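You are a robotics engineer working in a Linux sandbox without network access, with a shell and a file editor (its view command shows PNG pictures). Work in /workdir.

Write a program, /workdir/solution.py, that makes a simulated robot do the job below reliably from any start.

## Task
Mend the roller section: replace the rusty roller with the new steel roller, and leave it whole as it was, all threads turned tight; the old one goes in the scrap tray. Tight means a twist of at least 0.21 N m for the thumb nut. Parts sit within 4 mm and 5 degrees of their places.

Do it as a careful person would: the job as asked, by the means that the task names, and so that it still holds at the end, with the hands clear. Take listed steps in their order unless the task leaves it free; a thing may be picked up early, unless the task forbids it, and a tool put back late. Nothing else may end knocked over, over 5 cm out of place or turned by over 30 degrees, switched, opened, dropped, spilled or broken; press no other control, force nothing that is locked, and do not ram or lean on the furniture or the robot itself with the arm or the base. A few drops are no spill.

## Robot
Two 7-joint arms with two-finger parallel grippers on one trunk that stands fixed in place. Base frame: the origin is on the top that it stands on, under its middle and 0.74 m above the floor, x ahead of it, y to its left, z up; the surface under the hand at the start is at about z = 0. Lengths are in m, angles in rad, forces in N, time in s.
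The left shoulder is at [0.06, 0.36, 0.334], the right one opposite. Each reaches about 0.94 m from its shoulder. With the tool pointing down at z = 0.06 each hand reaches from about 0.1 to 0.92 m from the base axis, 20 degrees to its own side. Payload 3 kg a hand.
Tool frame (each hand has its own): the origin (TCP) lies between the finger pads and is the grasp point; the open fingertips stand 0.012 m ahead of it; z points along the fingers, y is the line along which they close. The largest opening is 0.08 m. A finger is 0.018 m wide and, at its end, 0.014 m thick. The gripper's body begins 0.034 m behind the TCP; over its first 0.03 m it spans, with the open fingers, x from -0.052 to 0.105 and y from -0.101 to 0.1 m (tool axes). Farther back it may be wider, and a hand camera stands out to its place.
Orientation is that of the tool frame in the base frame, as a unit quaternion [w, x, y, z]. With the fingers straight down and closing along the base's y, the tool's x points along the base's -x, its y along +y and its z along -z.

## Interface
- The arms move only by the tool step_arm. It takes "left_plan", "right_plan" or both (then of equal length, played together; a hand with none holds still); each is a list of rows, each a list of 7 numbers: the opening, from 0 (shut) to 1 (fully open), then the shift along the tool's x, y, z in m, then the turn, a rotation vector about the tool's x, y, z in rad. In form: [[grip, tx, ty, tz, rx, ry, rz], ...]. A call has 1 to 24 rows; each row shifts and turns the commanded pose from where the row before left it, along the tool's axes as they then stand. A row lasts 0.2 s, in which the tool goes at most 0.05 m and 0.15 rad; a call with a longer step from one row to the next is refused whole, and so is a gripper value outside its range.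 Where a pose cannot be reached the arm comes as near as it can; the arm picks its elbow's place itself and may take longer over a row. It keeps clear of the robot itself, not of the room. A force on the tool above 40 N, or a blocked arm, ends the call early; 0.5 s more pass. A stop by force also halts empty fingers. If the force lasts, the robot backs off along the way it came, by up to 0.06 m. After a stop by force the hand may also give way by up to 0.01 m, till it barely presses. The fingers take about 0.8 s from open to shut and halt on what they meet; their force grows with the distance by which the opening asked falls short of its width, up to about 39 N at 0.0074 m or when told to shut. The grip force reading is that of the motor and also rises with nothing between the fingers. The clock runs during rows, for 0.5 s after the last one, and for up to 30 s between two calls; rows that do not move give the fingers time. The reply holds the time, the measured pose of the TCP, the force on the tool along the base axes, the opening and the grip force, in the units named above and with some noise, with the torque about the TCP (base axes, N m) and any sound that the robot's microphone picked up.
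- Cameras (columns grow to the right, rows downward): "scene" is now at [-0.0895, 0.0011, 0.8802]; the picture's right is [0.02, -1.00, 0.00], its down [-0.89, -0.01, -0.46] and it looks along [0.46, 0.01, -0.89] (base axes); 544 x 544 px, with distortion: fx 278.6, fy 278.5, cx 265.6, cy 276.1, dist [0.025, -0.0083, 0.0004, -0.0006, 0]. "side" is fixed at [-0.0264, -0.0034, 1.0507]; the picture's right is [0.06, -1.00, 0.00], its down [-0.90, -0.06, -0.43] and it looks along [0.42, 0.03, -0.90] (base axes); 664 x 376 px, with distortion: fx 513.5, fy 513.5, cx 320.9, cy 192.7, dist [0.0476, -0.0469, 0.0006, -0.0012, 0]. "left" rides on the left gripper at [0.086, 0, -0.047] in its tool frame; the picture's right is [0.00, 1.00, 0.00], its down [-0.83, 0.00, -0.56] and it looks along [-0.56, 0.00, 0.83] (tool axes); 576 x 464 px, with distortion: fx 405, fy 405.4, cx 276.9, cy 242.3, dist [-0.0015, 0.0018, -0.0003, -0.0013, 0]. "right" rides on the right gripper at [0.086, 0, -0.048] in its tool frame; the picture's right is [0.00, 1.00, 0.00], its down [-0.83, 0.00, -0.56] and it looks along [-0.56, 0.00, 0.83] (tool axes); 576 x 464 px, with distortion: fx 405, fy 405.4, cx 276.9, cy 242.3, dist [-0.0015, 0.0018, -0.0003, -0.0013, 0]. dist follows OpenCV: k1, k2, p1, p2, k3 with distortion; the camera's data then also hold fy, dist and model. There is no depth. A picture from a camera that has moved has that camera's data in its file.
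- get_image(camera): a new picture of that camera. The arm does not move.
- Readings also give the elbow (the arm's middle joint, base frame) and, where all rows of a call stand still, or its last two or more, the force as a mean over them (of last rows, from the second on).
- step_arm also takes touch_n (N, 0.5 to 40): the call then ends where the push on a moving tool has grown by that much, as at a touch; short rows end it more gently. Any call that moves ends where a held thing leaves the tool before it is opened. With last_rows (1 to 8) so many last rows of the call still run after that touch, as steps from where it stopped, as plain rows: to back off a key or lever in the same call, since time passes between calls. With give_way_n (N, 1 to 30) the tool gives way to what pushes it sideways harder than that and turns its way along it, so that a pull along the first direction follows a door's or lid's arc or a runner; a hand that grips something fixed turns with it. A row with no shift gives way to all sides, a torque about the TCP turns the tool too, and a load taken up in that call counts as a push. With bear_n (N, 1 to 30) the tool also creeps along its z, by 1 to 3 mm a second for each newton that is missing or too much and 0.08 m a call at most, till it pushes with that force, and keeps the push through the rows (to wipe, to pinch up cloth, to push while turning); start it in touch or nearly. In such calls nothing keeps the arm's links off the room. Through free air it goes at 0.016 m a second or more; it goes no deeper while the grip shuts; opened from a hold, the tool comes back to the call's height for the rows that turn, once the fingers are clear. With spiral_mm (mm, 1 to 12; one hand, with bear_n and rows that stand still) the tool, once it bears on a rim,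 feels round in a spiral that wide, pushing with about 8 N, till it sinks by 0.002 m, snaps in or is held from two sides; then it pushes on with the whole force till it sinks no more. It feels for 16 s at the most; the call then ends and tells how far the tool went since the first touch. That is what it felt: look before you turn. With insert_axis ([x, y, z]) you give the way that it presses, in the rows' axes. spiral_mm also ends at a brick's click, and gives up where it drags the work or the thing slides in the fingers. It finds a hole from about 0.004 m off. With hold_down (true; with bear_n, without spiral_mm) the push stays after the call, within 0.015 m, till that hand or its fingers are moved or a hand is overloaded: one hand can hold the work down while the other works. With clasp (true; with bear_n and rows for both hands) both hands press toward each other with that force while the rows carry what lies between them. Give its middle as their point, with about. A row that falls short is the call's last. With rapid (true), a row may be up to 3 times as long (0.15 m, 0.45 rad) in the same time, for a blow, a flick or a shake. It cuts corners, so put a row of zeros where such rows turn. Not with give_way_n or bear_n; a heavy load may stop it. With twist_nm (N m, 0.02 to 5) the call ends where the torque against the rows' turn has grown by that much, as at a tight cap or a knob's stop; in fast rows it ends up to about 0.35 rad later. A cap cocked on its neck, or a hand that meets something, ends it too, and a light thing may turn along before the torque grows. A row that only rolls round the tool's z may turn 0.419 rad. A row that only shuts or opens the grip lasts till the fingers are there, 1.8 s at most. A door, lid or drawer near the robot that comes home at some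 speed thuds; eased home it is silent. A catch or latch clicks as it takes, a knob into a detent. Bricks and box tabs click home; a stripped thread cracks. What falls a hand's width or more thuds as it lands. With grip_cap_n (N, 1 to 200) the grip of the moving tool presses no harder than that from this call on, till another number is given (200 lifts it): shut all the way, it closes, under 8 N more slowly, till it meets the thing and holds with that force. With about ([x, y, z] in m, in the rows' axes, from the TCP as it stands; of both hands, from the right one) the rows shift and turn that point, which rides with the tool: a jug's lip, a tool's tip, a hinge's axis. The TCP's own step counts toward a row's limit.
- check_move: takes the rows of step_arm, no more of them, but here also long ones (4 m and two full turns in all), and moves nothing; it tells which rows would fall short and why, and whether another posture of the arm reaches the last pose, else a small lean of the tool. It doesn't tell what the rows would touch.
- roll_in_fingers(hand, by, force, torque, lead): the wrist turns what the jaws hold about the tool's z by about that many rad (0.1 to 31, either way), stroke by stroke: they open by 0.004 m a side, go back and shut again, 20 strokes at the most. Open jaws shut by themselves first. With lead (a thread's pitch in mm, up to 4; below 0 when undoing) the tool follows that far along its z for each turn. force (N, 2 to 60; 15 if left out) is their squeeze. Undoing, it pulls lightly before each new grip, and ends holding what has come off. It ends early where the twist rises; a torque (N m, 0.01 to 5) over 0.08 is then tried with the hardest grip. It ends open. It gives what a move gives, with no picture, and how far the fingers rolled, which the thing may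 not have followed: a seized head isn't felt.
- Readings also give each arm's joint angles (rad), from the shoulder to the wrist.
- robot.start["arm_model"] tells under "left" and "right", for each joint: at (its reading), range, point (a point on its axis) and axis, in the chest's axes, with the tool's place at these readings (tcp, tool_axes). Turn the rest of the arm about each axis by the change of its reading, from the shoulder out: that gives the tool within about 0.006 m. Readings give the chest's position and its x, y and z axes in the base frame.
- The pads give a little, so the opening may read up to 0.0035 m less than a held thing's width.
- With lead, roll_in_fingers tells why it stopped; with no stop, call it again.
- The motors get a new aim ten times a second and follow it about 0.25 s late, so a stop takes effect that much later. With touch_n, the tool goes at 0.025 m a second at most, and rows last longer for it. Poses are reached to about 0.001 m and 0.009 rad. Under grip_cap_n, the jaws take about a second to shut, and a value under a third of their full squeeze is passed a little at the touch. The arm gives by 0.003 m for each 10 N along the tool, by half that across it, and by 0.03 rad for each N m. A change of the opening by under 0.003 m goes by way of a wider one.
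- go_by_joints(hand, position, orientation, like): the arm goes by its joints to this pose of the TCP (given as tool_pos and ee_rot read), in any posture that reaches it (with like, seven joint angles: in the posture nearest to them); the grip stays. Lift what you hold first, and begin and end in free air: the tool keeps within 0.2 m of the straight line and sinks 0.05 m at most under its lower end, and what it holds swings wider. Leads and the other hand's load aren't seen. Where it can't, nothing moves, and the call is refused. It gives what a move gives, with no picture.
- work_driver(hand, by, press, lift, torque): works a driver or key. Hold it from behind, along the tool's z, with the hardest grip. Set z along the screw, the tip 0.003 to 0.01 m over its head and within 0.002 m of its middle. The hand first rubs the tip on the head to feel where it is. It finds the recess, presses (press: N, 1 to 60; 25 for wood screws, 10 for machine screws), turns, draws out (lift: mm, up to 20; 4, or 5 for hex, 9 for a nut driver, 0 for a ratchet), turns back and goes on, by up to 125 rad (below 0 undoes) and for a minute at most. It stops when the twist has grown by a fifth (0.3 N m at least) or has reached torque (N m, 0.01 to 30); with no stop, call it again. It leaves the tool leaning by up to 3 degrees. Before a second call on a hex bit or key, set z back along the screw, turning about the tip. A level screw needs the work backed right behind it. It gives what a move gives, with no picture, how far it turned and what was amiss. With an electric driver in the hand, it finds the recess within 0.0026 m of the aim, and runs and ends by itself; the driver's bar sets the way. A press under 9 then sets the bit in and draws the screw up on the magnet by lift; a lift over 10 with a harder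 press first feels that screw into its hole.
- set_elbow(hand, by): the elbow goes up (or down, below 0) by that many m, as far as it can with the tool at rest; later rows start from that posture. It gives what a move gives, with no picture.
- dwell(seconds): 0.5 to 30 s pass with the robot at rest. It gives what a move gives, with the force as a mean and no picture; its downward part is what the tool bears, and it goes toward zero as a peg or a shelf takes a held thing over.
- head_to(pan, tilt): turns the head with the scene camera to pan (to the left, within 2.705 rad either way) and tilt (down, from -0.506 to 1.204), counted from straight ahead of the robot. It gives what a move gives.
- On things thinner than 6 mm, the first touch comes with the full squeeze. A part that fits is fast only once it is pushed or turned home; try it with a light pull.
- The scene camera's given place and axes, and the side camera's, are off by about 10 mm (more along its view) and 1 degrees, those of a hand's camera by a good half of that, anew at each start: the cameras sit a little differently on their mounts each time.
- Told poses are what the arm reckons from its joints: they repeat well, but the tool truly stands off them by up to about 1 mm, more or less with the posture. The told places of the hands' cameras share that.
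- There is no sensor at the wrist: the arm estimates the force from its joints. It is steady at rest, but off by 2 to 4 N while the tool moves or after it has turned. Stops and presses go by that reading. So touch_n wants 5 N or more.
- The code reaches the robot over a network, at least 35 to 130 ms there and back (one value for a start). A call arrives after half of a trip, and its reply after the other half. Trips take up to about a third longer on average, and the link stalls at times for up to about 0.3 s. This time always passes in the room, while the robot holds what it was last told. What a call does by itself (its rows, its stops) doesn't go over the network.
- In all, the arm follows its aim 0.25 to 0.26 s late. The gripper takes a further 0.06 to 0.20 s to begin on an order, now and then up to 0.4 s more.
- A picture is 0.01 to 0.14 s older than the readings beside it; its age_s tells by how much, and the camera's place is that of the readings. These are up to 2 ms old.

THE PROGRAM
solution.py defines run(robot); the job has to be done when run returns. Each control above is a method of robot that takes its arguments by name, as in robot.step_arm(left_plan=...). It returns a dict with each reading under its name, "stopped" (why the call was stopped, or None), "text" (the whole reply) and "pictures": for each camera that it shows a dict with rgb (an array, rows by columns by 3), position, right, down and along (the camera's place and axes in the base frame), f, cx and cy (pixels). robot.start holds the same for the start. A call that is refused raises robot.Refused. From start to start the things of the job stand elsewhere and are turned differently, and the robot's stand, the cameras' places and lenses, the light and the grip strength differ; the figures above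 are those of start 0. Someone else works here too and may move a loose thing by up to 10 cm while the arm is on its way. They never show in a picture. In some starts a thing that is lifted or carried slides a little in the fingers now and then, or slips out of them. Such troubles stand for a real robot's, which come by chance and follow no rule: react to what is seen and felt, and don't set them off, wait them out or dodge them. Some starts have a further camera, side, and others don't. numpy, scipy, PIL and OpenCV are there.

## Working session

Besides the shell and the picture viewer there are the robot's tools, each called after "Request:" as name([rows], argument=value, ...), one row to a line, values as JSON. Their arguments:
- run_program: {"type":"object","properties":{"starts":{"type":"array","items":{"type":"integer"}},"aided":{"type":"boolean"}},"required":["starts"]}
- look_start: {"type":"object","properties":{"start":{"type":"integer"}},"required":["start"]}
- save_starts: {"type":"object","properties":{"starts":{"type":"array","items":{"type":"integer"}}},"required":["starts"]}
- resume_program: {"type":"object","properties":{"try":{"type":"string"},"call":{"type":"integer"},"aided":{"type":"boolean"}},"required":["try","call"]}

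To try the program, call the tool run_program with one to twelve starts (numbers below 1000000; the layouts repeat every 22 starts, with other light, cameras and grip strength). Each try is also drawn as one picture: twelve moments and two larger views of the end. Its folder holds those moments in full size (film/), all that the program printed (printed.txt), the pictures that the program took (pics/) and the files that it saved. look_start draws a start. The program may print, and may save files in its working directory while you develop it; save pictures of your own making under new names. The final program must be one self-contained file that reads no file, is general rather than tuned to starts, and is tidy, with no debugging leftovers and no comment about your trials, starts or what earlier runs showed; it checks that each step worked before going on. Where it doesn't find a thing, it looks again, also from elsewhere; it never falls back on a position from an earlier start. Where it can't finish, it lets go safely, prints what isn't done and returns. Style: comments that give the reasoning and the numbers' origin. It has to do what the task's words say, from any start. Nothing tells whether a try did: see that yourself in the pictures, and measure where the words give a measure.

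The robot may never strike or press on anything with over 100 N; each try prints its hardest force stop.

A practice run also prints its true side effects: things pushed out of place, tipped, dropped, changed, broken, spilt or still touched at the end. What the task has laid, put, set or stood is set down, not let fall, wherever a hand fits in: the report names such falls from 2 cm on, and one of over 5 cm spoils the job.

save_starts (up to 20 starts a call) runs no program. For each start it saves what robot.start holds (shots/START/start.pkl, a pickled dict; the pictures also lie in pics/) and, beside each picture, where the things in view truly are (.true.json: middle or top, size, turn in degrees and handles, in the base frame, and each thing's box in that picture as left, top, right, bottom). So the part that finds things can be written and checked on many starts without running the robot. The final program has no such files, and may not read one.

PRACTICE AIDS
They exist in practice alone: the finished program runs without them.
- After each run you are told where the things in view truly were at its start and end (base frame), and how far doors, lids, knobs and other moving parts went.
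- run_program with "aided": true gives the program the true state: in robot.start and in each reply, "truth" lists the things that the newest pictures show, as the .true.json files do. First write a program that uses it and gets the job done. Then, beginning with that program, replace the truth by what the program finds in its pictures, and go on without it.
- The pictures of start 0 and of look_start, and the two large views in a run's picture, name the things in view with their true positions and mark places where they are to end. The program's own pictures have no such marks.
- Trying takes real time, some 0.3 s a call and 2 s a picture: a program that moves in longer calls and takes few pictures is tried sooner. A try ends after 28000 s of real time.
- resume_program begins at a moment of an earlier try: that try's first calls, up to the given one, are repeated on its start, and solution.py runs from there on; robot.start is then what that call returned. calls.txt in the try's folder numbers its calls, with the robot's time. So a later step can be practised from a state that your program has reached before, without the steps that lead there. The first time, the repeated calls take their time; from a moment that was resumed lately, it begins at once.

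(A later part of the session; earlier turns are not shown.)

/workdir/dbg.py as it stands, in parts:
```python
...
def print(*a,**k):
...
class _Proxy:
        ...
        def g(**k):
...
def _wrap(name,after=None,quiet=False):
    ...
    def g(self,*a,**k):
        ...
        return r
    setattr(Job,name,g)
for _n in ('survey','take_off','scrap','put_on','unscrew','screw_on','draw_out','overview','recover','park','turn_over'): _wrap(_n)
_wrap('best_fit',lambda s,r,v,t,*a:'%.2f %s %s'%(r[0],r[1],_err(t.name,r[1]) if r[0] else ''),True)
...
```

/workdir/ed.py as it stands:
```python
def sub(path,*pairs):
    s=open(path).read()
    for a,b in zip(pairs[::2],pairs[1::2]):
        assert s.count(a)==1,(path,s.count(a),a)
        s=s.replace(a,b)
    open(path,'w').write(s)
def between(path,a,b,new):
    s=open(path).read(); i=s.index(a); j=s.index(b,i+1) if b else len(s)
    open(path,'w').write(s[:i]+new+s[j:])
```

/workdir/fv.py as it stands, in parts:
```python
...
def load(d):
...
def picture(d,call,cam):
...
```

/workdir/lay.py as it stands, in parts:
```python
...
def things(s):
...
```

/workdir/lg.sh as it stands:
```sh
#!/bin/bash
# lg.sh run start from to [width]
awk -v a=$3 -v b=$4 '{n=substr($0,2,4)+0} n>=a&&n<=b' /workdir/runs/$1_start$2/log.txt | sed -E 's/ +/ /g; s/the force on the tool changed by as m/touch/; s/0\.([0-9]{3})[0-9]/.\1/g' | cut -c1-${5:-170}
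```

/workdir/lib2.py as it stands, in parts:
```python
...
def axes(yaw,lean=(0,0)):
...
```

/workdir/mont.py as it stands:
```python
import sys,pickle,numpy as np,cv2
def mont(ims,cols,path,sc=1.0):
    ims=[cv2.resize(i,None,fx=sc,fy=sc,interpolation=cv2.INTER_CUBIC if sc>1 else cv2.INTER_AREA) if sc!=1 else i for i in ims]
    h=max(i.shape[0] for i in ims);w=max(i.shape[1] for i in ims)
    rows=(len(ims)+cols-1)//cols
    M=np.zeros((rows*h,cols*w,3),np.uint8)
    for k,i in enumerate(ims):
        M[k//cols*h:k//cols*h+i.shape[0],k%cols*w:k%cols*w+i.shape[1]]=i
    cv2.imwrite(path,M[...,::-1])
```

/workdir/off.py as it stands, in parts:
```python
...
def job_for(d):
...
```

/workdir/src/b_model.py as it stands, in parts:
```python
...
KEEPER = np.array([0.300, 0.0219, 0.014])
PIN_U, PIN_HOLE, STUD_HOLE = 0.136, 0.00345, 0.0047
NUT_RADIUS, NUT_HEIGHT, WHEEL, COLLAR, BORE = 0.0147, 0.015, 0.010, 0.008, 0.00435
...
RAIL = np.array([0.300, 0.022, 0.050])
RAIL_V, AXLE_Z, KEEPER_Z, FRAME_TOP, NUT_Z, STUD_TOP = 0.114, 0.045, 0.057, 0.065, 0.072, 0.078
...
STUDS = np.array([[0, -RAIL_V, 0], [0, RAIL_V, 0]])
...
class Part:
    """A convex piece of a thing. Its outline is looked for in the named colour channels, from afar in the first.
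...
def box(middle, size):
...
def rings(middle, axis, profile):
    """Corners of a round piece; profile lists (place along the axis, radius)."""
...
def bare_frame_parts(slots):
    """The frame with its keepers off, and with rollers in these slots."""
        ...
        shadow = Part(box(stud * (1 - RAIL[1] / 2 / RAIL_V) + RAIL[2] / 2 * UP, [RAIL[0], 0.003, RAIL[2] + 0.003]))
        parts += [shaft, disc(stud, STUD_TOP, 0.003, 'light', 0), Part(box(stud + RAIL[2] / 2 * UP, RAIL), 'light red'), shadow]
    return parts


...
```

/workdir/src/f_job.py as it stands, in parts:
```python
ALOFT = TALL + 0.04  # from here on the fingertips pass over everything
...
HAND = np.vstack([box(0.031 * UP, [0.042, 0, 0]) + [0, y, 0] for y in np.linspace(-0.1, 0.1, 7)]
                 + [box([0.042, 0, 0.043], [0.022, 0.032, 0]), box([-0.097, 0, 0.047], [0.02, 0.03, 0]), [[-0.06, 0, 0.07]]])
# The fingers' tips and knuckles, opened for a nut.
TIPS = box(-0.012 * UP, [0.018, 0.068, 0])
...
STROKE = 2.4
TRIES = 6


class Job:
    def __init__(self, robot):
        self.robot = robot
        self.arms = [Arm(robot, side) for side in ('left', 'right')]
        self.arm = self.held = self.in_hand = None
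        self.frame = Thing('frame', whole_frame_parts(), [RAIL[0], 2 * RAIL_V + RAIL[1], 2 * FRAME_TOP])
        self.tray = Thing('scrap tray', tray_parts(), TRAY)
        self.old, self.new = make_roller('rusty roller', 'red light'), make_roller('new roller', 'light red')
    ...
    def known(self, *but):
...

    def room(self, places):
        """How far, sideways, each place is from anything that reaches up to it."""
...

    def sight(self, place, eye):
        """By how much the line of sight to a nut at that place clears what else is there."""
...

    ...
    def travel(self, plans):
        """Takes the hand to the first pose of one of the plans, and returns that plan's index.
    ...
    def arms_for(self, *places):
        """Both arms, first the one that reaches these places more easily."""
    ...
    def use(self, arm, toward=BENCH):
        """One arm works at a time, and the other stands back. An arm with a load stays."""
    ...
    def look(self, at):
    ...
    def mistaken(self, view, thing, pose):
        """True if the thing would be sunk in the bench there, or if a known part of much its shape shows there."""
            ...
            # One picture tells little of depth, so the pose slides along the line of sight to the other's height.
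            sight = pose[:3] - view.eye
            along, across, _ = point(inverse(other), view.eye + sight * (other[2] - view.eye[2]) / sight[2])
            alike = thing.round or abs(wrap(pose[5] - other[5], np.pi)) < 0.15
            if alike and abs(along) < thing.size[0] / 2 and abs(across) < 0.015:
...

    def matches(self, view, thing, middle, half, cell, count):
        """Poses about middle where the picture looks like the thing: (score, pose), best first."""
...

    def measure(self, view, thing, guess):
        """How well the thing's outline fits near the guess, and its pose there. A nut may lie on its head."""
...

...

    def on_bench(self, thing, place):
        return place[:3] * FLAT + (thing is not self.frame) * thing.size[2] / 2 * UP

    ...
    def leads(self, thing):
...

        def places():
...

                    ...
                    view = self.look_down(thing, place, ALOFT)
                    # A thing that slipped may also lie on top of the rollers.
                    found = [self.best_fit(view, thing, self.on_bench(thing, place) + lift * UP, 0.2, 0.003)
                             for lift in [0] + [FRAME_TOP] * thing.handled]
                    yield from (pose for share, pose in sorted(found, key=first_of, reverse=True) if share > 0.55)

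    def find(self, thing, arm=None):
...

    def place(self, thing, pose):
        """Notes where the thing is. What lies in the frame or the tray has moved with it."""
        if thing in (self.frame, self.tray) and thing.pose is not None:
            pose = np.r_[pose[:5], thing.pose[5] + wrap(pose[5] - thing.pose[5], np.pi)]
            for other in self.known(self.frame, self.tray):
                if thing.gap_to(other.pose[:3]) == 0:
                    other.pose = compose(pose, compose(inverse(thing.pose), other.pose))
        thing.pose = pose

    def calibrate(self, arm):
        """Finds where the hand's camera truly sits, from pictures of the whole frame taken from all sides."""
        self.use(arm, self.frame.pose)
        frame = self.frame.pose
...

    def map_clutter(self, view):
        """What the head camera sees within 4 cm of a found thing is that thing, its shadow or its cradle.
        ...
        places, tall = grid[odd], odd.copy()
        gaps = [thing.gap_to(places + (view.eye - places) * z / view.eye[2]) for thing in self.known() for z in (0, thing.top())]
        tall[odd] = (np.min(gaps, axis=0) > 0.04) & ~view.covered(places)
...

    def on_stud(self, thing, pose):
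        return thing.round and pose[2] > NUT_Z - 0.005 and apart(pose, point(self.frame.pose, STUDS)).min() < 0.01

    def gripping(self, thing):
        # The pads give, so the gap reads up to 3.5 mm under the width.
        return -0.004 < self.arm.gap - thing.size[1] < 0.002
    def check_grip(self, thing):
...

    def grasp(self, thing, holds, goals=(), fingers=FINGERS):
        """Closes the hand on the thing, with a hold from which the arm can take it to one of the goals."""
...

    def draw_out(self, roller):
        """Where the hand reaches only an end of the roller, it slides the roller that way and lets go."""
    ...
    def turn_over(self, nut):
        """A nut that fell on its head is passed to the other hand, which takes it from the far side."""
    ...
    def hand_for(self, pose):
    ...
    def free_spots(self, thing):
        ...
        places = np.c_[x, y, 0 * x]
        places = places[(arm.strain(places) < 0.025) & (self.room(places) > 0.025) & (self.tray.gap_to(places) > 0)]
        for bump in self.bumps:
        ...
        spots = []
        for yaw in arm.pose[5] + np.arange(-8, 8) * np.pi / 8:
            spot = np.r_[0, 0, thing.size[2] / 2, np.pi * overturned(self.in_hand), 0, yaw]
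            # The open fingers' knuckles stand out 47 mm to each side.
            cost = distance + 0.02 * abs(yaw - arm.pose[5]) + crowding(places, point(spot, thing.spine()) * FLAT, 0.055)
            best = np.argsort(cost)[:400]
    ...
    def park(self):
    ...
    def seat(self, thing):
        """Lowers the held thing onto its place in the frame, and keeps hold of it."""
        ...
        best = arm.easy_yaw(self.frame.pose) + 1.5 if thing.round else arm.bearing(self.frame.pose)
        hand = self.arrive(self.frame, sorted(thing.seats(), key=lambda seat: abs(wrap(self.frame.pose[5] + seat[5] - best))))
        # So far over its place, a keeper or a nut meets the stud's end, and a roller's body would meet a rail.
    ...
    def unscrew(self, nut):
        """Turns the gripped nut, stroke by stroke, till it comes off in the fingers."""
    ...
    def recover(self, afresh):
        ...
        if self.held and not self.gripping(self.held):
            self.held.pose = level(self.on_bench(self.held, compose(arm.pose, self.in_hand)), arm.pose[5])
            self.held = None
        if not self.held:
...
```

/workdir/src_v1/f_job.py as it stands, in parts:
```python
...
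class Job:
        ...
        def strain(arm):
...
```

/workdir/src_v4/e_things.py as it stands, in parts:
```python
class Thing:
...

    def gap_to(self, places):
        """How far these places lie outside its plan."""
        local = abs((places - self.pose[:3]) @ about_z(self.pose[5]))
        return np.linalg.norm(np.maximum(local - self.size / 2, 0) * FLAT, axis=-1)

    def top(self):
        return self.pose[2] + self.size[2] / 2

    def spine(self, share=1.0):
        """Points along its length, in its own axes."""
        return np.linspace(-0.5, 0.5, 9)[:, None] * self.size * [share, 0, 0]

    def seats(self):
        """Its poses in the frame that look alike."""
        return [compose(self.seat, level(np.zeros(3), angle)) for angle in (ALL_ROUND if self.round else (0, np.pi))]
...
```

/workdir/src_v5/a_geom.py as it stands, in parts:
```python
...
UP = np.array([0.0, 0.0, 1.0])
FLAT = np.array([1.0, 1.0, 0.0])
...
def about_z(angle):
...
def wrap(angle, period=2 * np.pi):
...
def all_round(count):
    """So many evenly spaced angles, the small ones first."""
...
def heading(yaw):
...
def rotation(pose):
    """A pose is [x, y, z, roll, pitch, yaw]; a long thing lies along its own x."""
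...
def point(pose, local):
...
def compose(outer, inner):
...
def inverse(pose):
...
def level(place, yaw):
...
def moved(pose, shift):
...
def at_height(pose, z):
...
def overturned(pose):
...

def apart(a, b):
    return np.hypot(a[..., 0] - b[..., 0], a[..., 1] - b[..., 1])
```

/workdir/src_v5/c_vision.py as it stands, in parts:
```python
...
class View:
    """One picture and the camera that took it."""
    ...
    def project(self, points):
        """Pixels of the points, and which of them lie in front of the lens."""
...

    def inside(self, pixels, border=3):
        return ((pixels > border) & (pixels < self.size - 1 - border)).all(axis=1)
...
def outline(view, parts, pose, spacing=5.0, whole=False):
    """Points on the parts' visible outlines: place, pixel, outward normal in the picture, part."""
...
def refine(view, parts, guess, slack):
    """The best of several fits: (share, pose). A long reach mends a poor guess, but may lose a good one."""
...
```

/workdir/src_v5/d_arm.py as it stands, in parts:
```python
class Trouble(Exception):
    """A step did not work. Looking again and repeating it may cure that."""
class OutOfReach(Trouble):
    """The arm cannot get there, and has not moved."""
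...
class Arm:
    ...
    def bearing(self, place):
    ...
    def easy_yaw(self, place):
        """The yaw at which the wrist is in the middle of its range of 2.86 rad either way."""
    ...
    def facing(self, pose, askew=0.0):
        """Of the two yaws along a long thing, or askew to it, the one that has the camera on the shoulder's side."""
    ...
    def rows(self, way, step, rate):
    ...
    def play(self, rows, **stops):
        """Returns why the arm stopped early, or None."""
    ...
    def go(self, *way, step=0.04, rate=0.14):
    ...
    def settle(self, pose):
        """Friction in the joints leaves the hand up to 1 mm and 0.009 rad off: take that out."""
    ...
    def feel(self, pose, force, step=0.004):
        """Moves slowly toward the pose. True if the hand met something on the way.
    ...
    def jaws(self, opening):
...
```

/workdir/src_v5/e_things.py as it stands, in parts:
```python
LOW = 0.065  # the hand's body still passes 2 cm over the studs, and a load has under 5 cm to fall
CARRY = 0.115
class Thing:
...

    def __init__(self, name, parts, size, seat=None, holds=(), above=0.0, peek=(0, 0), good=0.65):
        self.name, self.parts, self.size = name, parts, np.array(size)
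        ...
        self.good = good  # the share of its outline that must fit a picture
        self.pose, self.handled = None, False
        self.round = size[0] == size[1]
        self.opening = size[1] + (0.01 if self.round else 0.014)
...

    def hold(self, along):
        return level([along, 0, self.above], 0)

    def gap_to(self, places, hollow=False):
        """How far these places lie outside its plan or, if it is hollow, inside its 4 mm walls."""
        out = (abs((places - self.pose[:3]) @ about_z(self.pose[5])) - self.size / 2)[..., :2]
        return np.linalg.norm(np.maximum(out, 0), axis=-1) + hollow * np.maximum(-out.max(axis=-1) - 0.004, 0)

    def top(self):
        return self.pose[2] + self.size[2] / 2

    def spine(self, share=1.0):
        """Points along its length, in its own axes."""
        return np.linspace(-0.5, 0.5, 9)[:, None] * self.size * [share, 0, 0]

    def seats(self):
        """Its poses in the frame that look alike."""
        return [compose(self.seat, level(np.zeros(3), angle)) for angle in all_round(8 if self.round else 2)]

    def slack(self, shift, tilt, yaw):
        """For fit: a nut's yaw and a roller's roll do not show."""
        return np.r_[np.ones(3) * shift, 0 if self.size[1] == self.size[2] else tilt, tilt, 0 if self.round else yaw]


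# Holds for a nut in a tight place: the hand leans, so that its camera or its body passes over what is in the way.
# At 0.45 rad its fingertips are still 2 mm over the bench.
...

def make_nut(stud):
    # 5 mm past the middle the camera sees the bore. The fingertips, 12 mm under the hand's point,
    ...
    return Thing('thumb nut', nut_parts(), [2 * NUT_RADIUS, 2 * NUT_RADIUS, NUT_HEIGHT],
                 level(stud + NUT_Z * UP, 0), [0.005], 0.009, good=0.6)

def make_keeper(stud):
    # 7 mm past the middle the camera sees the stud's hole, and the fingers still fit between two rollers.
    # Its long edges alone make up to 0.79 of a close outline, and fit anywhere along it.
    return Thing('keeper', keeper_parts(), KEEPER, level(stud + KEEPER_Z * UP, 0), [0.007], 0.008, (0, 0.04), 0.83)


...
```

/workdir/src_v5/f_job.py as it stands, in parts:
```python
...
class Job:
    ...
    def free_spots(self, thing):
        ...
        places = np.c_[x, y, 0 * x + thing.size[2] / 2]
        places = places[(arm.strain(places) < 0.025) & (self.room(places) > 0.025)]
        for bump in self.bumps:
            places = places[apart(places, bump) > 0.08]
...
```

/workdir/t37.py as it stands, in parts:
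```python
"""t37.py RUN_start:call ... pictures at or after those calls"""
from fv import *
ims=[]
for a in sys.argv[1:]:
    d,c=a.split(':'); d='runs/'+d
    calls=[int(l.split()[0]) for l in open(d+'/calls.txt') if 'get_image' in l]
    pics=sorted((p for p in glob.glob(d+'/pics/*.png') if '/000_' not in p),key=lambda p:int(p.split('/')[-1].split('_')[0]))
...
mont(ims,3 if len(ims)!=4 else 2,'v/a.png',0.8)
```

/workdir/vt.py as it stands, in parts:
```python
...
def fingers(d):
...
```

```bash
cd /workdir; python3 t37.py 036_start214:240 036_start215:446 036_start216:283 036_start217:412 036_start218:122 036_start219:246; ./lg.sh 036 214 233 250 150 | grep -v unreach; ./lg.sh 036 216 275 298 150 | grep -v unreach;  ./lg.sh 036 217 200 225 150 | grep -v unreach
```

```text
[ 233 458] === DROP keeper hand [ 0.39 -0.152 0.115 -0.003 -0.007 0.843] uv [ 0.136 -0.191 0.115]
[ 233 458] Trouble: forced drop.
[ 233 458] recover left
[ 235 460] take_off keeper left
[ 239 468] measure keeper 0.00 [ .385 -.157 0.007 0. 0. .843] d [0. 0. 0. 0. 0. 0.] ERR [ 68.9 -56.2 -11. ] 47.3 tilt 4 | 
[ 239 468] best_fit keeper 0.87 [ 0.317 -.100 .018 0. .060 .020] ERR [-0. 0.8 0.6] 0.2 tilt 4
[ 242 478] measure keeper 1.00 [ .317 -.100 .016 -.000 .068 .017] d [ 0.8 -0.1 -2.4 -0.1 7.5 -2.7] ERR [ 0.8 0.8 -1.7] 0.0 tilt 4 | 0:148/148 4:8/8 6:
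[ 245 481] measure keeper 1.00 [ .317 -.100 .016 -.000 0.068 0.018 ] d [ 0.2 -0.2 -0.1 -0.1 -0.1 0.3] ERR [ 0.9 0.6 -1.9] 0.0 tilt 4 | 0:149/149 4:8/8
[ 248 484] measure keeper 0.98 [ .317 -.100 .016 -.000 .071 .017] d [-0.4 -0.1 0.6 -0.2 3.6 -0.6] ERR [ 0.5 0.5 -1.3] -0.0 tilt 4 | 0:183/185 4:17/17
[ 249 486] stop: the force on the tool passed its limi z .062 F [-2.1, 2.1, 3.7] grip .041 0.6
[ 249 486] Trouble: the left arm stopped in row 1 (left hand): the force on the tool passed its limit at 46 N (the readings are from after the stop); 
[ 249 486] recover left
[ 275 549] === DROP keeper hand [ 0.377 0.207 0.115 -0.001 0.006 -0.474] uv [0.04 0.24 0.115]
[ 275 549] Trouble: forced drop.
[ 275 549] recover right
[ 277 551] take_off keeper right
[ 280 554] measure keeper 0.00 [ .370 .209 0.007 0. 0. -.474] d [0. 0. 0. 0. 0. 0.] ERR [ 24.2 71.5 -14. ] -13.2 tilt 6 | 
[ 280 554] best_fit keeper 0.72 [ .330 .140 .022 -.000 -.076 2.914 ] ERR [-15.3 2.7 1.2] 1.0 tilt 6
[ 283 562] measure keeper 1.00 [ .346 .136 .021 -.001 -.095 2.906 ] d [ 15.8 -3.9 -0.5 -1.2 -18.8 -8. ] ERR [ 0.6 -1.3 0.7] 0.5 tilt 6 | 0:152/152 2:8
[ 286 565] measure keeper 1.00 [ 0.346 0.137 .022 -.003 -.096 2.9058] d [-0.6 0.3 0.8 -1.3 -1.3 -0.2] ERR [ 0. -1. 1.5] 0.5 tilt 6 | 0:147/147 2:8/8 4
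[ 289 568] measure keeper 1.00 [ 0.347 0.137 .021 -.004 -.089 2.9065] d [ 1. 0.1 -1.2 -1.5 7.5 0.7] ERR [ 1. -1. 0.4] 0.5 tilt 6 | 0:185/185 4:16/16
[ 296 575] stop: touch z .043 F [-2.4, -2.7, 0.4] grip .036 0.0
[ 297 576] stop: touch z .043 F [1.2, 1.6, -0.4] grip .036 0.1
[ 297 576] Trouble: the hand met something on its way to the keeper.
[ 297 576] recover right
[ 219 388] Trouble: the right arm does not reach there.
[ 219 388] recover right
[ 220 404] take_off thumb nut right
[ 220 404] park right
[ 220 404] free_spots thumb nut [0.34 0.365 4.0731] room 0.062
[ 221 404] wary leg right [0.21 0.24 0.11 0.01 0. 4.47]
[ 222 412] wary leg right [0.21 0.24 0.11 0.01 0. 4.47]
[ 223 412] wary leg right [0.4 0.3 0.11 0. 0. 4.27]
[ 225 421] wary leg right [0.34 0.37 0.11 0. 0. 4.07]
```

View /workdir/v/a.png

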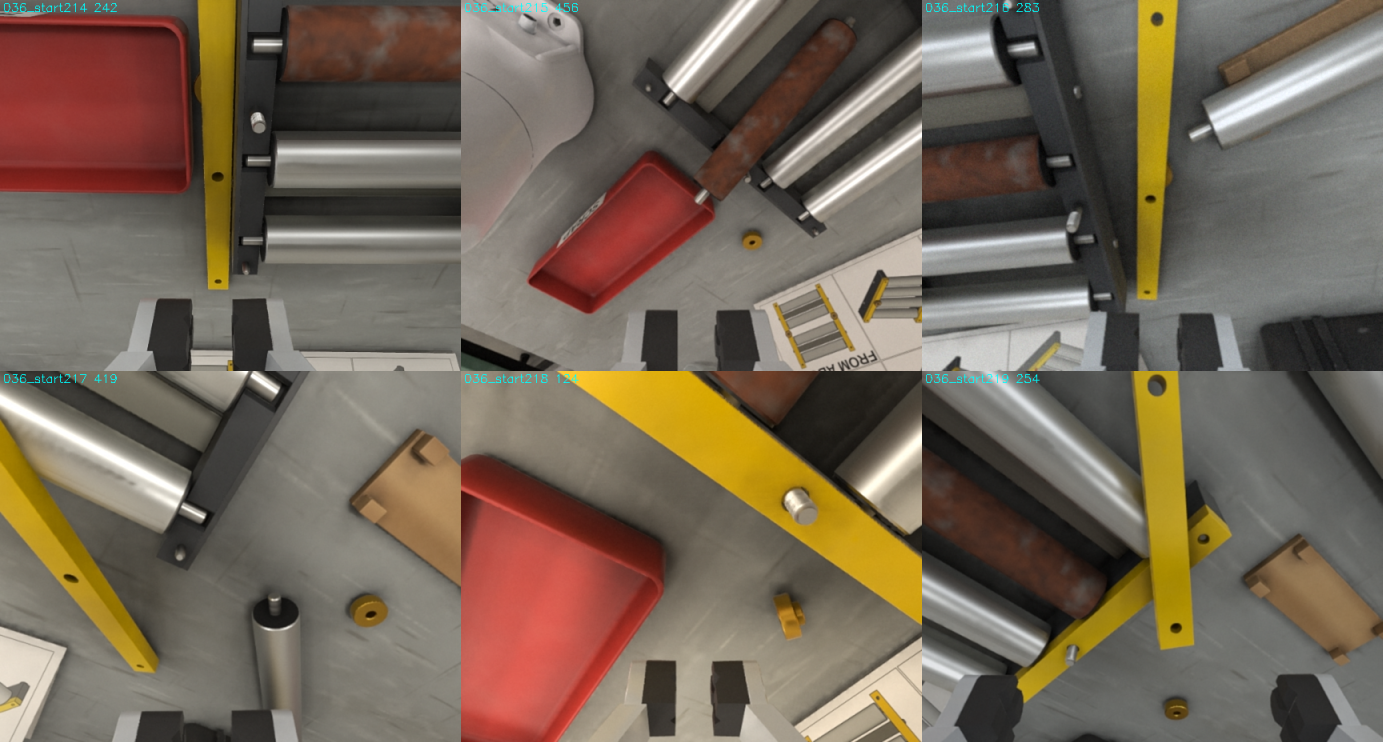

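```bash
cd /workdir; rm -rf src_v5; cp -r src src_v5; cat > t38.py <<'EOF'
"""tilted things offline: for each picture in which the thing was looked for, what the new best_fit gives"""
from off import *
import multiprocessing as mp
CASES=dict(a=('036_start215',439,'old'),b=('036_start217',405,'keeper'),c=('036_start218',119,'nut'),d=('036_start219',239,'keeper'),e=('034_start179',0,'nut'),f=('036_start214',233,'keeper'),g=('036_start216',275,'keeper'))
TN={'old':'rusty roller','keeper':'yellow keeper bar','nut':'thumb nut','new':'steel roller'}
def setup(d,c0,kind):
    d='runs/'+d; F=load(d); job,view,L=job_for(d if '034' not in d else 'runs/030_start179')
    shots={}
    for f in F:
        if f['shot'][0]>c0 and f['name'].startswith(kind) and f['shot'][1]!='scene': shots.setdefault(f['shot'],f)
    f=next(iter(shots.values()))
    for t,p in zip(job.things,f['poses']): t.pose=p
    job.idle=f['idle']; job.map_clutter(view); job.frame.parts=bare_frame_parts(job.idle)
    thing=job.things[f['thing'][0]]; thing.handled=True
    return d,job,thing,shots
def view_for(d,job,thing,f):
    job.arm=[a for a in job.arms if a.side==f['side']][0]
    v=View(picture(d,*f['shot']),f['mount']); v.hand=compose(v.told,f['in_camera'])
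    v.hidden_by.append(([Part(box([0,s*(f['gap']/2+0.016),0.011],[0.026,0.03,0.05])) for s in (-1,1)],v.hand))
    job.arm.look=lambda:v
    return job.look(thing)
def one(a):
    key,n=a; d,job,thing,shots=setup(*CASES[key]); out=[]
    T=[t for f in shots.values() for t in f['truth'] if t['name']==TN[CASES[key][2]] and 'centre' in t]
    T=min(T,key=lambda t:np.linalg.norm(np.array(t['centre'])[:2]-thing.pose[:2])+0.2*(t['tilt']<3)); c=np.array(T['centre'])
    out.append('%s truth %s yaw %s tilt %s'%(key,c,T['yaw'],T['tilt']))
    for f in list(shots.values())[:n]:
        v=view_for(d,job,thing,f); aloft=v.hand[2]>0.3; t=time.time()
        ax=v.axes[:,2]; mid=v.eye+ax*(0.01-v.eye[2])/ax[2]
        px,ah=v.project(c[None]); vis=bool(ah[0] and v.inside(px)[0])
        s,p=job.best_fit(v,thing,job.on_bench(thing,mid),*((0.2,0.003) if aloft else (0.12,0.002)))
        out.append('  %4d %s vis %d d %.2f: %.2f %s err %s  %.0fs'%(f['shot'][0],'A' if aloft else 'c',vis,apart(mid,c),s,p.round(2) if s else '',((p[:3]-c)*1000).round() if s else '',time.time()-t))
    return '\n'.join(out)
if __name__=='__main__':
    cv2.setNumThreads(1)
    with mp.Pool(2) as p: print('\n'.join(p.map(one,[(k,int(sys.argv[2])) for k in sys.argv[1]],1)))
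EOF
cat > /tmp/e.py <<'EOF'
import sys; sys.path.insert(0,'/workdir')
from ed import *
J='/workdir/src/f_job.py'
between(J,"    def measure(self, view, thing, guess):","    def on_bench(self",'''    def measure(self, view, thing, guess, loose=False):
        """How well the thing's outline fits near the guess, and its pose there. A nut may lie on its head."""
        tilt = 0.002 if thing in (self.frame, self.tray) else 0.03
        slack = thing.slack([0.01, 0.01, tilt / 3], tilt, 0.03) * (np.array([3, 3, 2, 1, 5, 10]) if loose else 1)
        guess = at_height(guess, max(guess[2], self.on_bench(thing, guess)[2]))
        if thing.round:
            guess[3:5] = guess[3] - wrap(guess[3], np.pi / 2), 0
        share, pose = refine(view, thing.parts, guess, slack)
        if thing.round and share < 0.9 and not self.on_stud(thing, guess) and not on_edge(guess):
            other_way = np.r_[guess[:3], np.pi - guess[3], guess[4:]]
            share, pose = max((share, pose), refine(view, thing.parts, other_way, slack), key=first_of)
        if self.mistaken(view, thing, pose):
            return 0.0, pose
        # The leaflet's print has edges enough to fit much of any outline.
        return share - 0.15 * (self.tall_clutter.query(pose[:2])[0] < 0.005), pose

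    def best_fit(self, view, thing, middle, half, cell):
        """The best fit about middle. What has been in the fingers may have fallen, and may lie in any way."""
        heights = [middle[2]] + [z for z in thing.size[2] / 2 + np.array([0, 0.035, FRAME_TOP]) if thing.handled and abs(z - middle[2]) > 0.015]
        best, guesses = (0.0, None), []
        for z in heights:
            found = self.matches(view, thing, middle * FLAT + z * UP, half, cell, 5)
            best = max([best] + [self.measure(view, thing, guess) for _, guess in found], key=first_of)
            guesses += found
            if best[0] > 0.9:
                return best
        for _, guess in sorted(guesses, key=first_of, reverse=True)[:6 * thing.handled]:
            for z, *angles in thing.tumbles():
                share, pose = self.measure(view, thing, np.r_[view.place_at(guess[:3], z), guess[3:] + angles], loose=True)
                best = max(best, (share - 0.05, pose), key=first_of)
            if best[0] > 0.85:
                break
        return best

''')
sub(J,'''            sight = pose[:3] - view.eye
            along, across, _ = point(inverse(other), view.eye + sight * (other[2] - view.eye[2]) / sight[2])
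''','''            along, across, _ = point(inverse(other), view.place_at(pose[:3], other[2]))
''','''                    # A thing that slipped may also lie on top of the rollers.
                    found = [self.best_fit(view, thing, self.on_bench(thing, place) + lift * UP, 0.2, 0.003)
                             for lift in [0] + [FRAME_TOP] * thing.handled]
                    yield from (pose for share, pose in sorted(found, key=first_of, reverse=True) if share > 0.55)
''','''                    share, pose = self.best_fit(view, thing, self.on_bench(thing, place), 0.2, 0.003)
                    if share > 0.55:
                        yield pose
''',"thing.gap_to(places + (view.eye - places) * z / view.eye[2])","thing.gap_to(view.place_at(places, z))")
sub('/workdir/src/c_vision.py','''    def inside(self, pixels''','''    def place_at(self, places, z):
        """The places at that height which show at the same pixels."""
        return self.eye + (places - self.eye) * (z - self.eye[2]) / (places[..., 2:] - self.eye[2])

    def inside(self, pixels''')
sub('/workdir/src/a_geom.py','''def apart(a, b):''','''def on_edge(pose):
    return abs(np.sin(pose[3])) > 0.7


def apart(a, b):''')
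sub('/workdir/src/e_things.py','''        """For fit: a nut's yaw and a roller's roll do not show."""
        return np.r_[np.ones(3) * shift, 0 if self.size[1] == self.size[2] else tilt, tilt, 0 if self.round else yaw]
''','''        """For fit: a roller's roll does not show."""
        return np.r_[np.ones(3) * shift, 0 if self.size[1] == self.size[2] else tilt, tilt, yaw]

    def tumbles(self):
        """Ways to lie after a fall, other than flat: the middle's height, roll, pitch and yaw."""
        if self.round:
            return [(NUT_RADIUS, np.pi / 2, 0, yaw) for yaw in all_round(8)]
        # One end lies on the bench and the other on the frame, or else a keeper lies on its narrow side.
        slopes = [(self.size[2] / 2 + self.size[0] / 2 * abs(pitch), 0, pitch, 0) for pitch in (0.3, -0.3, 0.15, -0.15)]
        return slopes + [(self.size[1] / 2, np.pi / 2, 0, 0)] * int(self.size[1] != self.size[2])
''')
EOF
python3 /tmp/e.py; export OMP_NUM_THREADS=1 OPENBLAS_NUM_THREADS=1; time python3 t38.py abcde 7
```

```text
multiprocessing.pool.RemoteTraceback: 
"""
Traceback (most recent call last):
  File "/workdir/t38.py", line 28, in one
    v=view_for(d,job,thing,f); aloft=v.hand[2]>0.3; t=time.time()
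  File "/workdir/t38.py", line 18, in view_for
    v=View(picture(d,*f['shot']),f['mount']); v.hand=compose(v.told,f['in_camera'])
           ~~~~~~~^^^^^^^^^^^^^^
  File "/workdir/fv.py", line 14, in picture
    p=pics[calls.index(call)]; assert cam in p
                                      ^^^^^^^^
AssertionError
"""

The above exception was the direct cause of the following exception:

Traceback (most recent call last):
  File "/workdir/t38.py", line 36, in <module>
    with mp.Pool(2) as p: print('\n'.join(p.map(one,[(k,int(sys.argv[2])) for k in sys.argv[1]],1)))
                                          ~~~~~^^^^^^^^^^^^^^^^^^^^^^^^^^^^^^^^^^^^^^^^^^^^^^^^^^^
AssertionError

real	5m45.465s
user	6m11.948s
sys	0m9.986s
```

```bash
cd /workdir; export OMP_NUM_THREADS=1 OPENBLAS_NUM_THREADS=1; grep -c get_image runs/034_start179/calls.txt; ls runs/034_start179/pics/*.png | wc -l;  ls runs/034_start179/pics/*.png | head -8; grep get_image runs/034_start179/calls.txt | awk '$1>190' | head -5
python3 - <<'EOF'
from ed import *
sub('t38.py',"print('\\n'.join(p.map(one,[(k,int(sys.argv[2])) for k in sys.argv[1]],1)))","[print(r,flush=True) for r in p.imap(one,[(k,int(sys.argv[2])) for k in sys.argv[1]],1)]")
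sub('fv.py',"    p=pics[calls.index(call)]; assert cam in p","    p=pics[calls.index(call)-len(calls)]; assert cam in p")
EOF
time python3 t38.py abcde 4
```

```text
59
39
runs/034_start179/pics/236_left.png
runs/034_start179/pics/237_right.png
runs/034_start179/pics/249_left.png
runs/034_start179/pics/252_left.png
runs/034_start179/pics/260_scene.png
runs/034_start179/pics/270_right.png
runs/034_start179/pics/283_left.png
runs/034_start179/pics/287_left.png
198 414.7 s get_image
199 414.9 s get_image
210 440.9 s get_image
213 445.8 s get_image
220 462.1 s get_image
a truth [ 0.258 -0.188  0.053] yaw -89.0 tilt 20
   444 c vis 1 d 0.11: 0.43 [ 0.17 -0.39  0.03 -0.   -0.01  1.56] err [ -91. -199.  -28.]  26s
   456 A vis 1 d 0.16: 0.90 [ 0.26 -0.19  0.05  0.    0.35  1.58] err [-0. -0. -0.]  14s
   459 c vis 1 d 0.06: 0.92 [ 0.26 -0.19  0.05  0.    0.35  1.58] err [-1.  0. -0.]  22s
   462 c vis 1 d 0.04: 0.93 [ 0.26 -0.19  0.05 -0.    0.34  1.58] err [-1.  0. -0.]  27s
b truth [0.409 0.142 0.048] yaw -50.0 tilt 19
   419 c vis 1 d 0.10: 0.85 [0.42 0.14 0.04 0.   0.24 0.77] err [  9.  -2. -10.]  22s
   422 A vis 1 d 0.10: 0.85 [0.41 0.14 0.04 0.   0.25 0.75] err [ 3. -2. -5.]  10s
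   425 c vis 1 d 0.02: 0.75 [0.41 0.15 0.04 0.   0.24 0.73] err [  6.   7. -12.]  21s
   428 c vis 1 d 0.03: 0.85 [0.4  0.14 0.06 0.01 0.28 0.74] err [-6. -5.  9.]  19s
c truth [ 0.414 -0.12   0.015] yaw 142.0 tilt 90
   124 c vis 1 d 0.08: 0.70 [ 0.42 -0.12  0.01  1.58  0.   -0.63] err [ 1.  0. -2.]  5s
   127 A vis 1 d 0.07: 0.64 [ 0.41 -0.12  0.01  1.57 -0.    2.41] err [-4. -2. -3.]  7s
   141 A vis 0 d 0.33: 0.73 [ 0.56 -0.05  0.01  1.57  0.   -0.87] err [142.  73.  -5.]  12s
   144 A vis 1 d 0.33: 0.59 [ 0.56  0.07  0.01 -0.   -0.   -0.  ] err [144. 187.  -9.]  8s
d truth [0.221 0.013 0.05 ] yaw -44.0 tilt 18
   254 c vis 1 d 0.14: 0.94 [ 0.22  0.01  0.05 -0.   -0.29  0.83] err [-1.  0. -2.]  22s
   257 A vis 1 d 0.14: 0.88 [ 0.22  0.01  0.05 -0.01 -0.25  0.82] err [ 1. -1. -4.]  14s
   261 c vis 1 d 0.00: 0.68 [ 0.21  0.02  0.04 -0.   -0.24  0.87] err [ -8.   4. -11.]  35s
   264 c vis 1 d 0.05: 0.79 [ 0.22  0.01  0.05 -0.   -0.27  0.84] err [-3.  0. -4.]  25s
e truth [ 0.314 -0.066  0.015] yaw -149.0 tilt 90
   210 c vis 1 d 0.01: 0.82 [ 0.31 -0.07  0.02  1.57  0.    0.54] err [-0. -0.  0.]  5s
   213 A vis 1 d 0.02: 0.84 [ 0.32 -0.07  0.01  1.57 -0.    0.61] err [ 3. -1. -4.]  6s
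   230 A vis 0 d 0.33: 0.50 [ 0.15  0.19  0.07 -0.   -0.    0.  ] err [-165.  256.   56.]  5s
   242 A vis 1 d 0.12: 0.84 [ 0.32 -0.07  0.02  1.57 -0.   -0.85] err [ 2. -1.  0.]  6s
real	3m8.322s
user	3m55.765s
sys	0m6.010s
```

```bash
cd /workdir; cat > /tmp/e.py <<'EOF'
import sys; sys.path.insert(0,'/workdir')
from ed import *
J='/workdir/src/f_job.py'; T='/workdir/src/e_things.py'; B='/workdir/src/b_model.py'
# ---- finding
sub(J,"def measure(self, view, thing, guess, loose=False):","def measure(self, view, thing, guess):",
'''        slack = thing.slack([0.01, 0.01, tilt / 3], tilt, 0.03) * (np.array([3, 3, 2, 1, 5, 10]) if loose else 1)
''','''        slack = thing.slack([0.01, 0.01, tilt / 3], tilt, 0.03)
        if on_edge(guess) or abs(guess[4]) > 0.08:
            slack *= [3, 3, 2, 3, 5, 10]
''','''            for z, *angles in thing.tumbles():
                share, pose = self.measure(view, thing, np.r_[view.place_at(guess[:3], z), guess[3:] + angles], loose=True)
                best''','''            for z, roll, pitch, yaw in thing.tumbles():
                ends = point(guess, thing.spine()[::8])
                ends = view.place_at(ends, z - np.sin(pitch) * thing.spine()[::8, :1])
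                x, y, _ = ends[1] - ends[0]
                share, pose = self.measure(view, thing, np.r_[ends.mean(axis=0), roll, pitch, yaw + np.arctan2(y, x)])
                # Among so many tries, one fits by chance more easily.
                best''')
between(J,"    def place(self, thing, pose):","    def calibrate(",'''    def place(self, thing, pose):
        """Notes where the thing is. What lies in the frame or the tray has moved with it."""
        if thing.pose is not None and not thing.round and np.cos(pose[5] - thing.pose[5]) < 0:
            # Both ends look alike, so each is taken to point the way it did.
            pose = compose(pose, level(np.zeros(3), np.pi))
        if thing.pose is not None and thing in (self.frame, self.tray):
            for other in self.known(self.frame, self.tray):
                if thing.gap_to(other.pose[:3]) == 0:
                    other.pose = compose(pose, compose(inverse(thing.pose), other.pose))
        thing.pose = pose

''')
# ---- room
between(J,"# The fingers' tips and knuckles","DETOURS","")
sub(J,'''TRIES = 6

''','''TRIES = 6


def hand_points(opening):
    """HAND, and points under the fingers' tips and knuckles and between them, too close for a tray's wall to pass."""
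    across = np.linspace(-1, 1, 13)
    return np.vstack([HAND] + [[x, y * (opening / 2 + thick), z]
                               for thick, z in ((0.014, -0.012), (0.027, 0.02)) for x in (-0.01, 0.01) for y in across])

''')
between(J,"    def room(self, places):","    def sight(",'''    def room(self, places, but=None):
        """How far, sideways, each place is from anything that reaches up to it."""
        # The rim of the low clutter is mostly shadow.
        gaps = [(self.low_clutter.query(places[..., :2])[0] + 0.015, 0.02), (self.tall_clutter.query(places[..., :2])[0], ALOFT + 0.02)]
        gaps += [gap for thing in self.known(but) for gap in thing.piece_gaps(places)]
        return np.min([np.where(places[..., 2] < top, gap, 1) for gap, top in gaps], axis=0)

''')
between(T,"    def gap_to(self, places, hollow=False):","    def top(self):",'''    def gap_to(self, places):
        """How far these places lie outside its plan."""
        out = (abs((places - self.pose[:3]) @ about_z(self.pose[5])) - self.size / 2)[..., :2]
        return np.linalg.norm(np.maximum(out, 0), axis=-1)

    def piece_gaps(self, places):
        """For each solid piece: how far these places lie outside its plan, and the height of its top."""
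        axes = about_z(self.pose[5])
        x, y, _ = np.moveaxis(places @ axes, -1, 0)
        for corners in (point(self.pose, part.corners) @ axes for part in self.parts if part.planes is not None):
            low, high = corners.min(axis=0), corners.max(axis=0)
            yield np.hypot(x - x.clip(low[0], high[0]), y - y.clip(low[1], high[1])), high[2]

''')
sub(B,"Part(box(stud + RAIL[2] / 2 * UP, RAIL), 'light red'), shadow]\n","Part(box(stud + RAIL[2] / 2 * UP, RAIL), 'light red'), shadow]\n        parts += [Part(rings(stud + [u, 0, 0], 2, [(RAIL[2], 0.003), (PIN_TOP, 0.003)])) for u in (-PIN_U, PIN_U)]\n",
"PIN_U, PIN_HOLE, STUD_HOLE = 0.136, 0.00345, 0.0047","PIN_U, PIN_TOP, PIN_HOLE, STUD_HOLE = 0.136, 0.061, 0.00345, 0.0047")
sub(J,"(self.room(places) > 0.025) & (self.tray.gap_to(places) > 0)]","(self.room(places) > 0.025)]\n        places = places[np.minimum(self.frame.gap_to(places), self.tray.gap_to(places)) > 0]",
'''        for yaw in arm.pose[5] + np.arange(-8, 8) * np.pi / 8:
            spot = np.r_[0, 0, thing.size[2] / 2, np.pi * overturned(self.in_hand), 0, yaw]
''','''        for angle in all_round(16):
            spot = np.r_[0, 0, thing.size[2] / 2, np.pi * overturned(self.in_hand), 0, compose(arm.pose, self.in_hand)[5] + angle]
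''',"0.02 * abs(yaw - arm.pose[5]) + crowding","0.02 * abs(angle) + crowding")
# ---- things
sub(T,"holds=(), above=0.0, peek=(0, 0), good=0.65):","holds=(), above=0.0, peek=(0, 0), good=0.65, turns=2):",
"        self.pose, self.handled = None, False\n","        self.turns = turns  # in how many ways round it may be seated\n        self.pose, self.handled = None, False\n",
'''        """Its poses in the frame that look alike."""
''','',"all_round(8 if self.round else 2)","all_round(self.turns)","[0.005], 0.009, good=0.6)","[0.005], 0.009, good=0.6, turns=8)","(0, 0.04), 0.83)","(0, 0.04), 0.83, turns=1)",
"and fit anywhere along it.\n","and fit anywhere along it.\n    # It goes back the same way round as it was.\n",
'''    def hold(self, along):
        return level([along, 0, self.above], 0)
''','''    def hold(self, along):
        return level([along, 0, self.above], 0)

    def spare_holds(self):
        """Holds for a tight place, which serve only to carry it into the open."""
        if not self.round:
            return [self.hold(along) for along in (0, 0.025, -0.025, 0.05, -0.05)]
        # The hand leans, so that its camera or its body passes over what is in the way.
        # At 0.45 rad its fingertips are still 2 mm over the bench.
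        return [compose(np.r_[0, 0, 0, 0, lean, 0], level([along, 0, 0.011], 0))
                for along in (0, 0.005, -0.005) for lean in (0.33, 0.45, 0.2, 0.1, -0.33)]

    def presses(self):
        """Holds with the shut fingertips 2 mm over its top."""
        z = self.size[1 if on_edge(self.pose) else 2] / 2 + 0.014
        return [level([along, 0, z], yaw) for along in sorted(self.spine(0.6)[::2, 0], key=abs) for yaw in np.pi / 2 * np.arange(2)]

    def hand_at(self, hold, yaw):
        """The hand's pose for this hold. It stays upright where the thing slopes."""
        slope = self.pose[4] * np.cos(self.pose[5] - yaw)
        return moved(compose(level(self.pose[:3], yaw), hold), -slope * hold[0] * UP)
''')
between(T,"# Holds for a nut in a tight place","def make_nut","")
# ---- taking
between(J,"    def on_stud(self, thing, pose):","    def gripping(",'''    def on_stud(self, thing, pose):
        return (thing in self.nuts + self.keepers and pose[2] > thing.seat[2] - 0.005
                and apart(pose, point(self.frame.pose, STUDS)).min() < 0.01)

''')
between(J,"    def grasp(self, thing, holds","    def draw_out(",'''    def grips(self, thing, holds, opening, shifts=np.zeros((1, 3)), goals=()):
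        """The (hold, yaw) pairs that leave the hand room, also when it is shifted by each of the shifts. Best first."""
        arm = self.arm
        # With a single goal, what counts is the way the hand faces there.
        anchor = goals[0] if len(goals) == 1 else thing.pose
        yaws = thing.pose[5] + arm.facing(anchor) - anchor[5] + all_round(2)
        if thing.round:
            # Square to the frame, the hand comes closest to a rail.
            yaws = arm.bearing(thing.pose) + wrap(self.frame.pose[5] - arm.bearing(thing.pose), np.pi / 2) + all_round(24)
        grips = list(itertools.product(holds, yaws))
        if not thing.handled or self.on_stud(thing, thing.pose):
            return grips
        body = hand_points(opening)
        places = np.array([point(thing.hand_at(*grip), body) for grip in grips])
        room = np.min([self.room(places + shift, but=thing).min(axis=1) for shift in shifts], axis=0).clip(0, 0.02)
        return [grips[k] for k in np.argsort(-room, kind='stable') if room[k] > 0.003]

    def approach(self, thing, grips, opening, goals=()):
        """Sets the hand on the thing, with a grip from which the arm can take it to one of the goals. Returns its pose."""
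        arm = self.arm

        def plan(hold, yaw):
            hand = thing.hand_at(hold, yaw)
            relative = compose(level(np.zeros(3), 0 if thing.round else yaw - thing.pose[5]), hold)
            ends = sorted((compose(goal, relative) for goal in goals),
                          key=lambda end: arm.strain(end) + 0.005 * abs(wrap(end[5] - arm.easy_yaw(end))))[:1]
            return [moved(hand, 0.035 * UP), hand] + [at_height(pose, CARRY) for end in ends for pose in (hand, end)] + ends

        # A grip that met something is not tried again, while there is another.
        grips = [grip for grip in grips
                 if all(np.linalg.norm(wrap(thing.hand_at(*grip) - bump)) > 0.02 for bump in self.bumps)] or grips
        arm.opening = opening
        hold, yaw = grips[self.travel([plan(*grip) for grip in grips])]
        # A last look, unless a rail is in the way: the thing may have been moved while the arm was on its way.
        view = self.look(thing)
        share, pose = self.measure(view, thing, thing.pose)
        if thing.round and share < 0.8 and self.sight(thing.pose, view.eye) < 0.01:
            pose = thing.pose
        elif share < thing.good or apart(pose, thing.pose) > 0.01:
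            raise Trouble(f'the {thing.name} is no longer where it was')
        if not thing.round:
            yaw += wrap(pose[5] - yaw, np.pi)
        # The jaws will set it square to them.
        square = [np.pi * overturned(pose), 0, yaw] if thing.round else [0, *pose[4:]]
        thing.pose = np.r_[pose[:2], max(pose[2], thing.size[2] / 2), square]
        goal = thing.hand_at(hold, yaw)
        arm.settle(moved(goal, 0.025 * UP))
        if arm.feel(goal, 9) and arm.pose[2] > goal[2] + (0.002 if opening else 0.006):
            self.bumps.append(goal)
            raise Trouble(f'the hand met something on its way to the {thing.name}')
        return goal

    def grasp(self, thing, holds, goals=()):
        goal = self.approach(thing, self.grips(thing, holds, thing.opening, goals=goals), thing.opening, goals)
        self.arm.settle(goal)
        self.arm.jaws(0)
        thing.handled = True
        self.check_grip(thing)
        self.in_hand = compose(inverse(goal), thing.pose)

    def lift(self, thing):
        if thing.round and self.on_stud(thing, thing.pose):
            self.unscrew(thing)
        # 15 N is four times a roller's weight.
        start = self.arm.pose
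        height = LOW if start[2] < 0.04 else max(thing.carry, start[2] + 0.004)
        if self.arm.feel(at_height(start, min(start[2] + 0.02, height)), 15, step=0.005):
            raise Trouble(f'the {thing.name} is stuck')
        self.held = thing
        # What lay aslope is brought level, or its low end would catch.
        slope = thing.pose[4] * np.cos(thing.pose[5] - start[5])
        self.arm.go(at_height(start, height) - [0, 0, 0, 0, slope, 0], step=0.01)
        self.check_grip(thing)

    def ways_out(self, thing):
        """Shifts that would topple a thing on edge, or take it to where it can be gripped. Best first."""
        pose = thing.pose
        if on_edge(pose):
            # Toppled toward its collar, a nut lies right side up.
            shifts = [side * 0.025 * rotation(pose)[:, 2] * FLAT for side in (-1, 1)]
            return sorted(shifts, key=lambda shift: -min(self.room(pose[:3] + shift, but=thing), 0.012))
        spine, shifts = point(pose, thing.spine(not thing.round)), []
        for length in (0.03, 0.06, 0.1, 0.15, 0.2):
            for yaw in (self.frame.pose[5] if thing.round else pose[5]) + all_round(8):
                shift = length * heading(yaw)
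                swept = self.room(np.linspace(spine, spine + shift, 12), but=thing).min(axis=1)
                if swept.min() > min(swept[0], thing.size[1] / 2) - 0.003:
                    # It may lag a little behind the fingers.
                    if self.grips(thing, thing.spare_holds()[:5], thing.opening, [shift, 0.7 * shift]):
                        shifts.append((length - 0.5 * min(swept[-1], 0.06), shift))
        return [shift for _, shift in sorted(shifts, key=first_of)]

    def drag(self, thing):
        """What the fingers cannot get round is drawn aside under their shut tips."""
        arm = self.arm
        for shift in self.ways_out(thing):
            if grips := self.grips(thing, thing.presses(), 0, np.linspace(0 * shift, shift, 12)):
                goal = self.approach(thing, grips, 0)
                still = [[0] * 7] * 3
                # With 8 N the pads hold a part better than the bench does.
                arm.play(still, bear_n=8)
                arm.play(arm.rows([moved(arm.pose, shift)], 0.006, 0.1) + still, bear_n=8)
                thing.pose = moved(thing.pose, (arm.pose - goal)[:3] * FLAT)
                return arm.go(moved(arm.pose, 0.04 * UP), step=0.01)
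        raise OutOfReach(f'there is no way out for the {thing.name}')

    def pick_up(self, thing, goals):
        """Lifts the thing, or else brings it to where it can be lifted."""
        for arm in self.arms_for(thing.pose, *goals):
            before = thing.pose
            self.find(thing, arm)
            if self.frame.gap_to(before[:3]) == 0 and apart(before, thing.pose) > 0.005:
                # It may have moved with the frame.
                thing.pose = before
                self.find(self.frame, arm)
                self.find(thing, arm)
            self.use(arm, thing.pose)
            tries = [(thing.holds, goals)] + [(thing.spare_holds(), ())] * thing.handled
            if thing.round and self.on_stud(thing, thing.pose):
                tries = [([thing.hold(0)], goals)]
            for holds, ends in [] if on_edge(thing.pose) else tries:
                with contextlib.suppress(OutOfReach):
                    self.grasp(thing, holds, ends)
                    return self.lift(thing)
            if thing is self.new:
                with contextlib.suppress(OutOfReach):
                    return self.draw_out(thing)
            if thing.handled and not self.on_stud(thing, thing.pose):
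                with contextlib.suppress(OutOfReach):
                    return self.drag(thing)
        raise Trouble(f'neither arm reaches the {thing.name}')

    def fetch(self, thing, goals=()):
        """Ends with the thing right side up in an upright hand, in its usual hold, and lifted clear."""
        for _ in range(4):
            if self.held is not thing:
                self.pick_up(thing, goals)
            if not self.held:
                continue
            if abs(self.in_hand[4]) > (0.06 if thing.round else 0.25) or abs(self.in_hand[0] + thing.holds[0][0]) > 0.022:
                self.park()
            elif overturned(self.in_hand):
                self.turn_over(thing)
                self.park()
            else:
                return
        raise Trouble(f'the {thing.name} cannot be brought into the hand')

''')
sub(J,"key=lambda seat: abs(wrap(self.frame.pose[5] + seat[5] - best))","key=lambda seat: abs(wrap(self.hand_for(compose(self.frame.pose, seat))[5] - best))",
'''            self.held.pose = level(self.on_bench(self.held, compose(arm.pose, self.in_hand)), arm.pose[5])
''','''            lost = compose(arm.pose, self.in_hand)
            self.held.pose = level(self.on_bench(self.held, lost), lost[5])
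''',"if thing.round and share < 0.9 and not self.on_stud(thing, guess) and not on_edge(guess):","if thing.round and share < 0.9 and not (self.on_stud(thing, guess) or on_edge(guess)):")
sub('/workdir/dbg.py',"'park','turn_over'): _wrap(_n)","'park','turn_over','drag'): _wrap(_n)\n_wrap('ways_out',lambda s,r,t:'%d %s'%(len(r),np.round(r[:2],3).tolist()),True)",
"    setattr(Job,name,g)","    g.__name__=name; setattr(Job,name,g)")
EOF
python3 /tmp/e.py; ./mk.sh dbg.py; export OMP_NUM_THREADS=1 OPENBLAS_NUM_THREADS=1; time python3 t38.py bd 4
```

```text
1658 solution.py
b truth [0.409 0.142 0.048] yaw -50.0 tilt 19
   419 c vis 1 d 0.10: 0.86 [0.42 0.14 0.04 0.03 0.24 0.77] err [  9.  -2. -10.]  19s
   422 A vis 1 d 0.10: 0.85 [0.41 0.14 0.04 0.02 0.25 0.75] err [ 4. -2. -6.]  11s
   425 c vis 1 d 0.02: 0.95 [0.41 0.15 0.04 0.11 0.26 0.74] err [ 3.  3. -6.]  21s
   428 c vis 1 d 0.03: 0.90 [0.41 0.14 0.05 0.1  0.27 0.74] err [-2. -2.  3.]  22s
d truth [0.221 0.013 0.05 ] yaw -44.0 tilt 18
   254 c vis 1 d 0.14: 0.94 [ 0.22  0.01  0.05 -0.02 -0.29  0.83] err [-1.  0. -1.]  22s
   257 A vis 1 d 0.14: 0.95 [ 0.22  0.01  0.05 -0.09 -0.27  0.83] err [ 0. -1. -2.]  19s
   261 c vis 1 d 0.00: 0.85 [ 0.22  0.02  0.04 -0.1  -0.26  0.85] err [-4.  3. -5.]  24s
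   264 c vis 1 d 0.05: 0.84 [ 0.22  0.01  0.05 -0.04 -0.27  0.84] err [-3.  0. -4.]  28s
real	1m35.223s
user	1m57.365s
sys	0m4.292s
```

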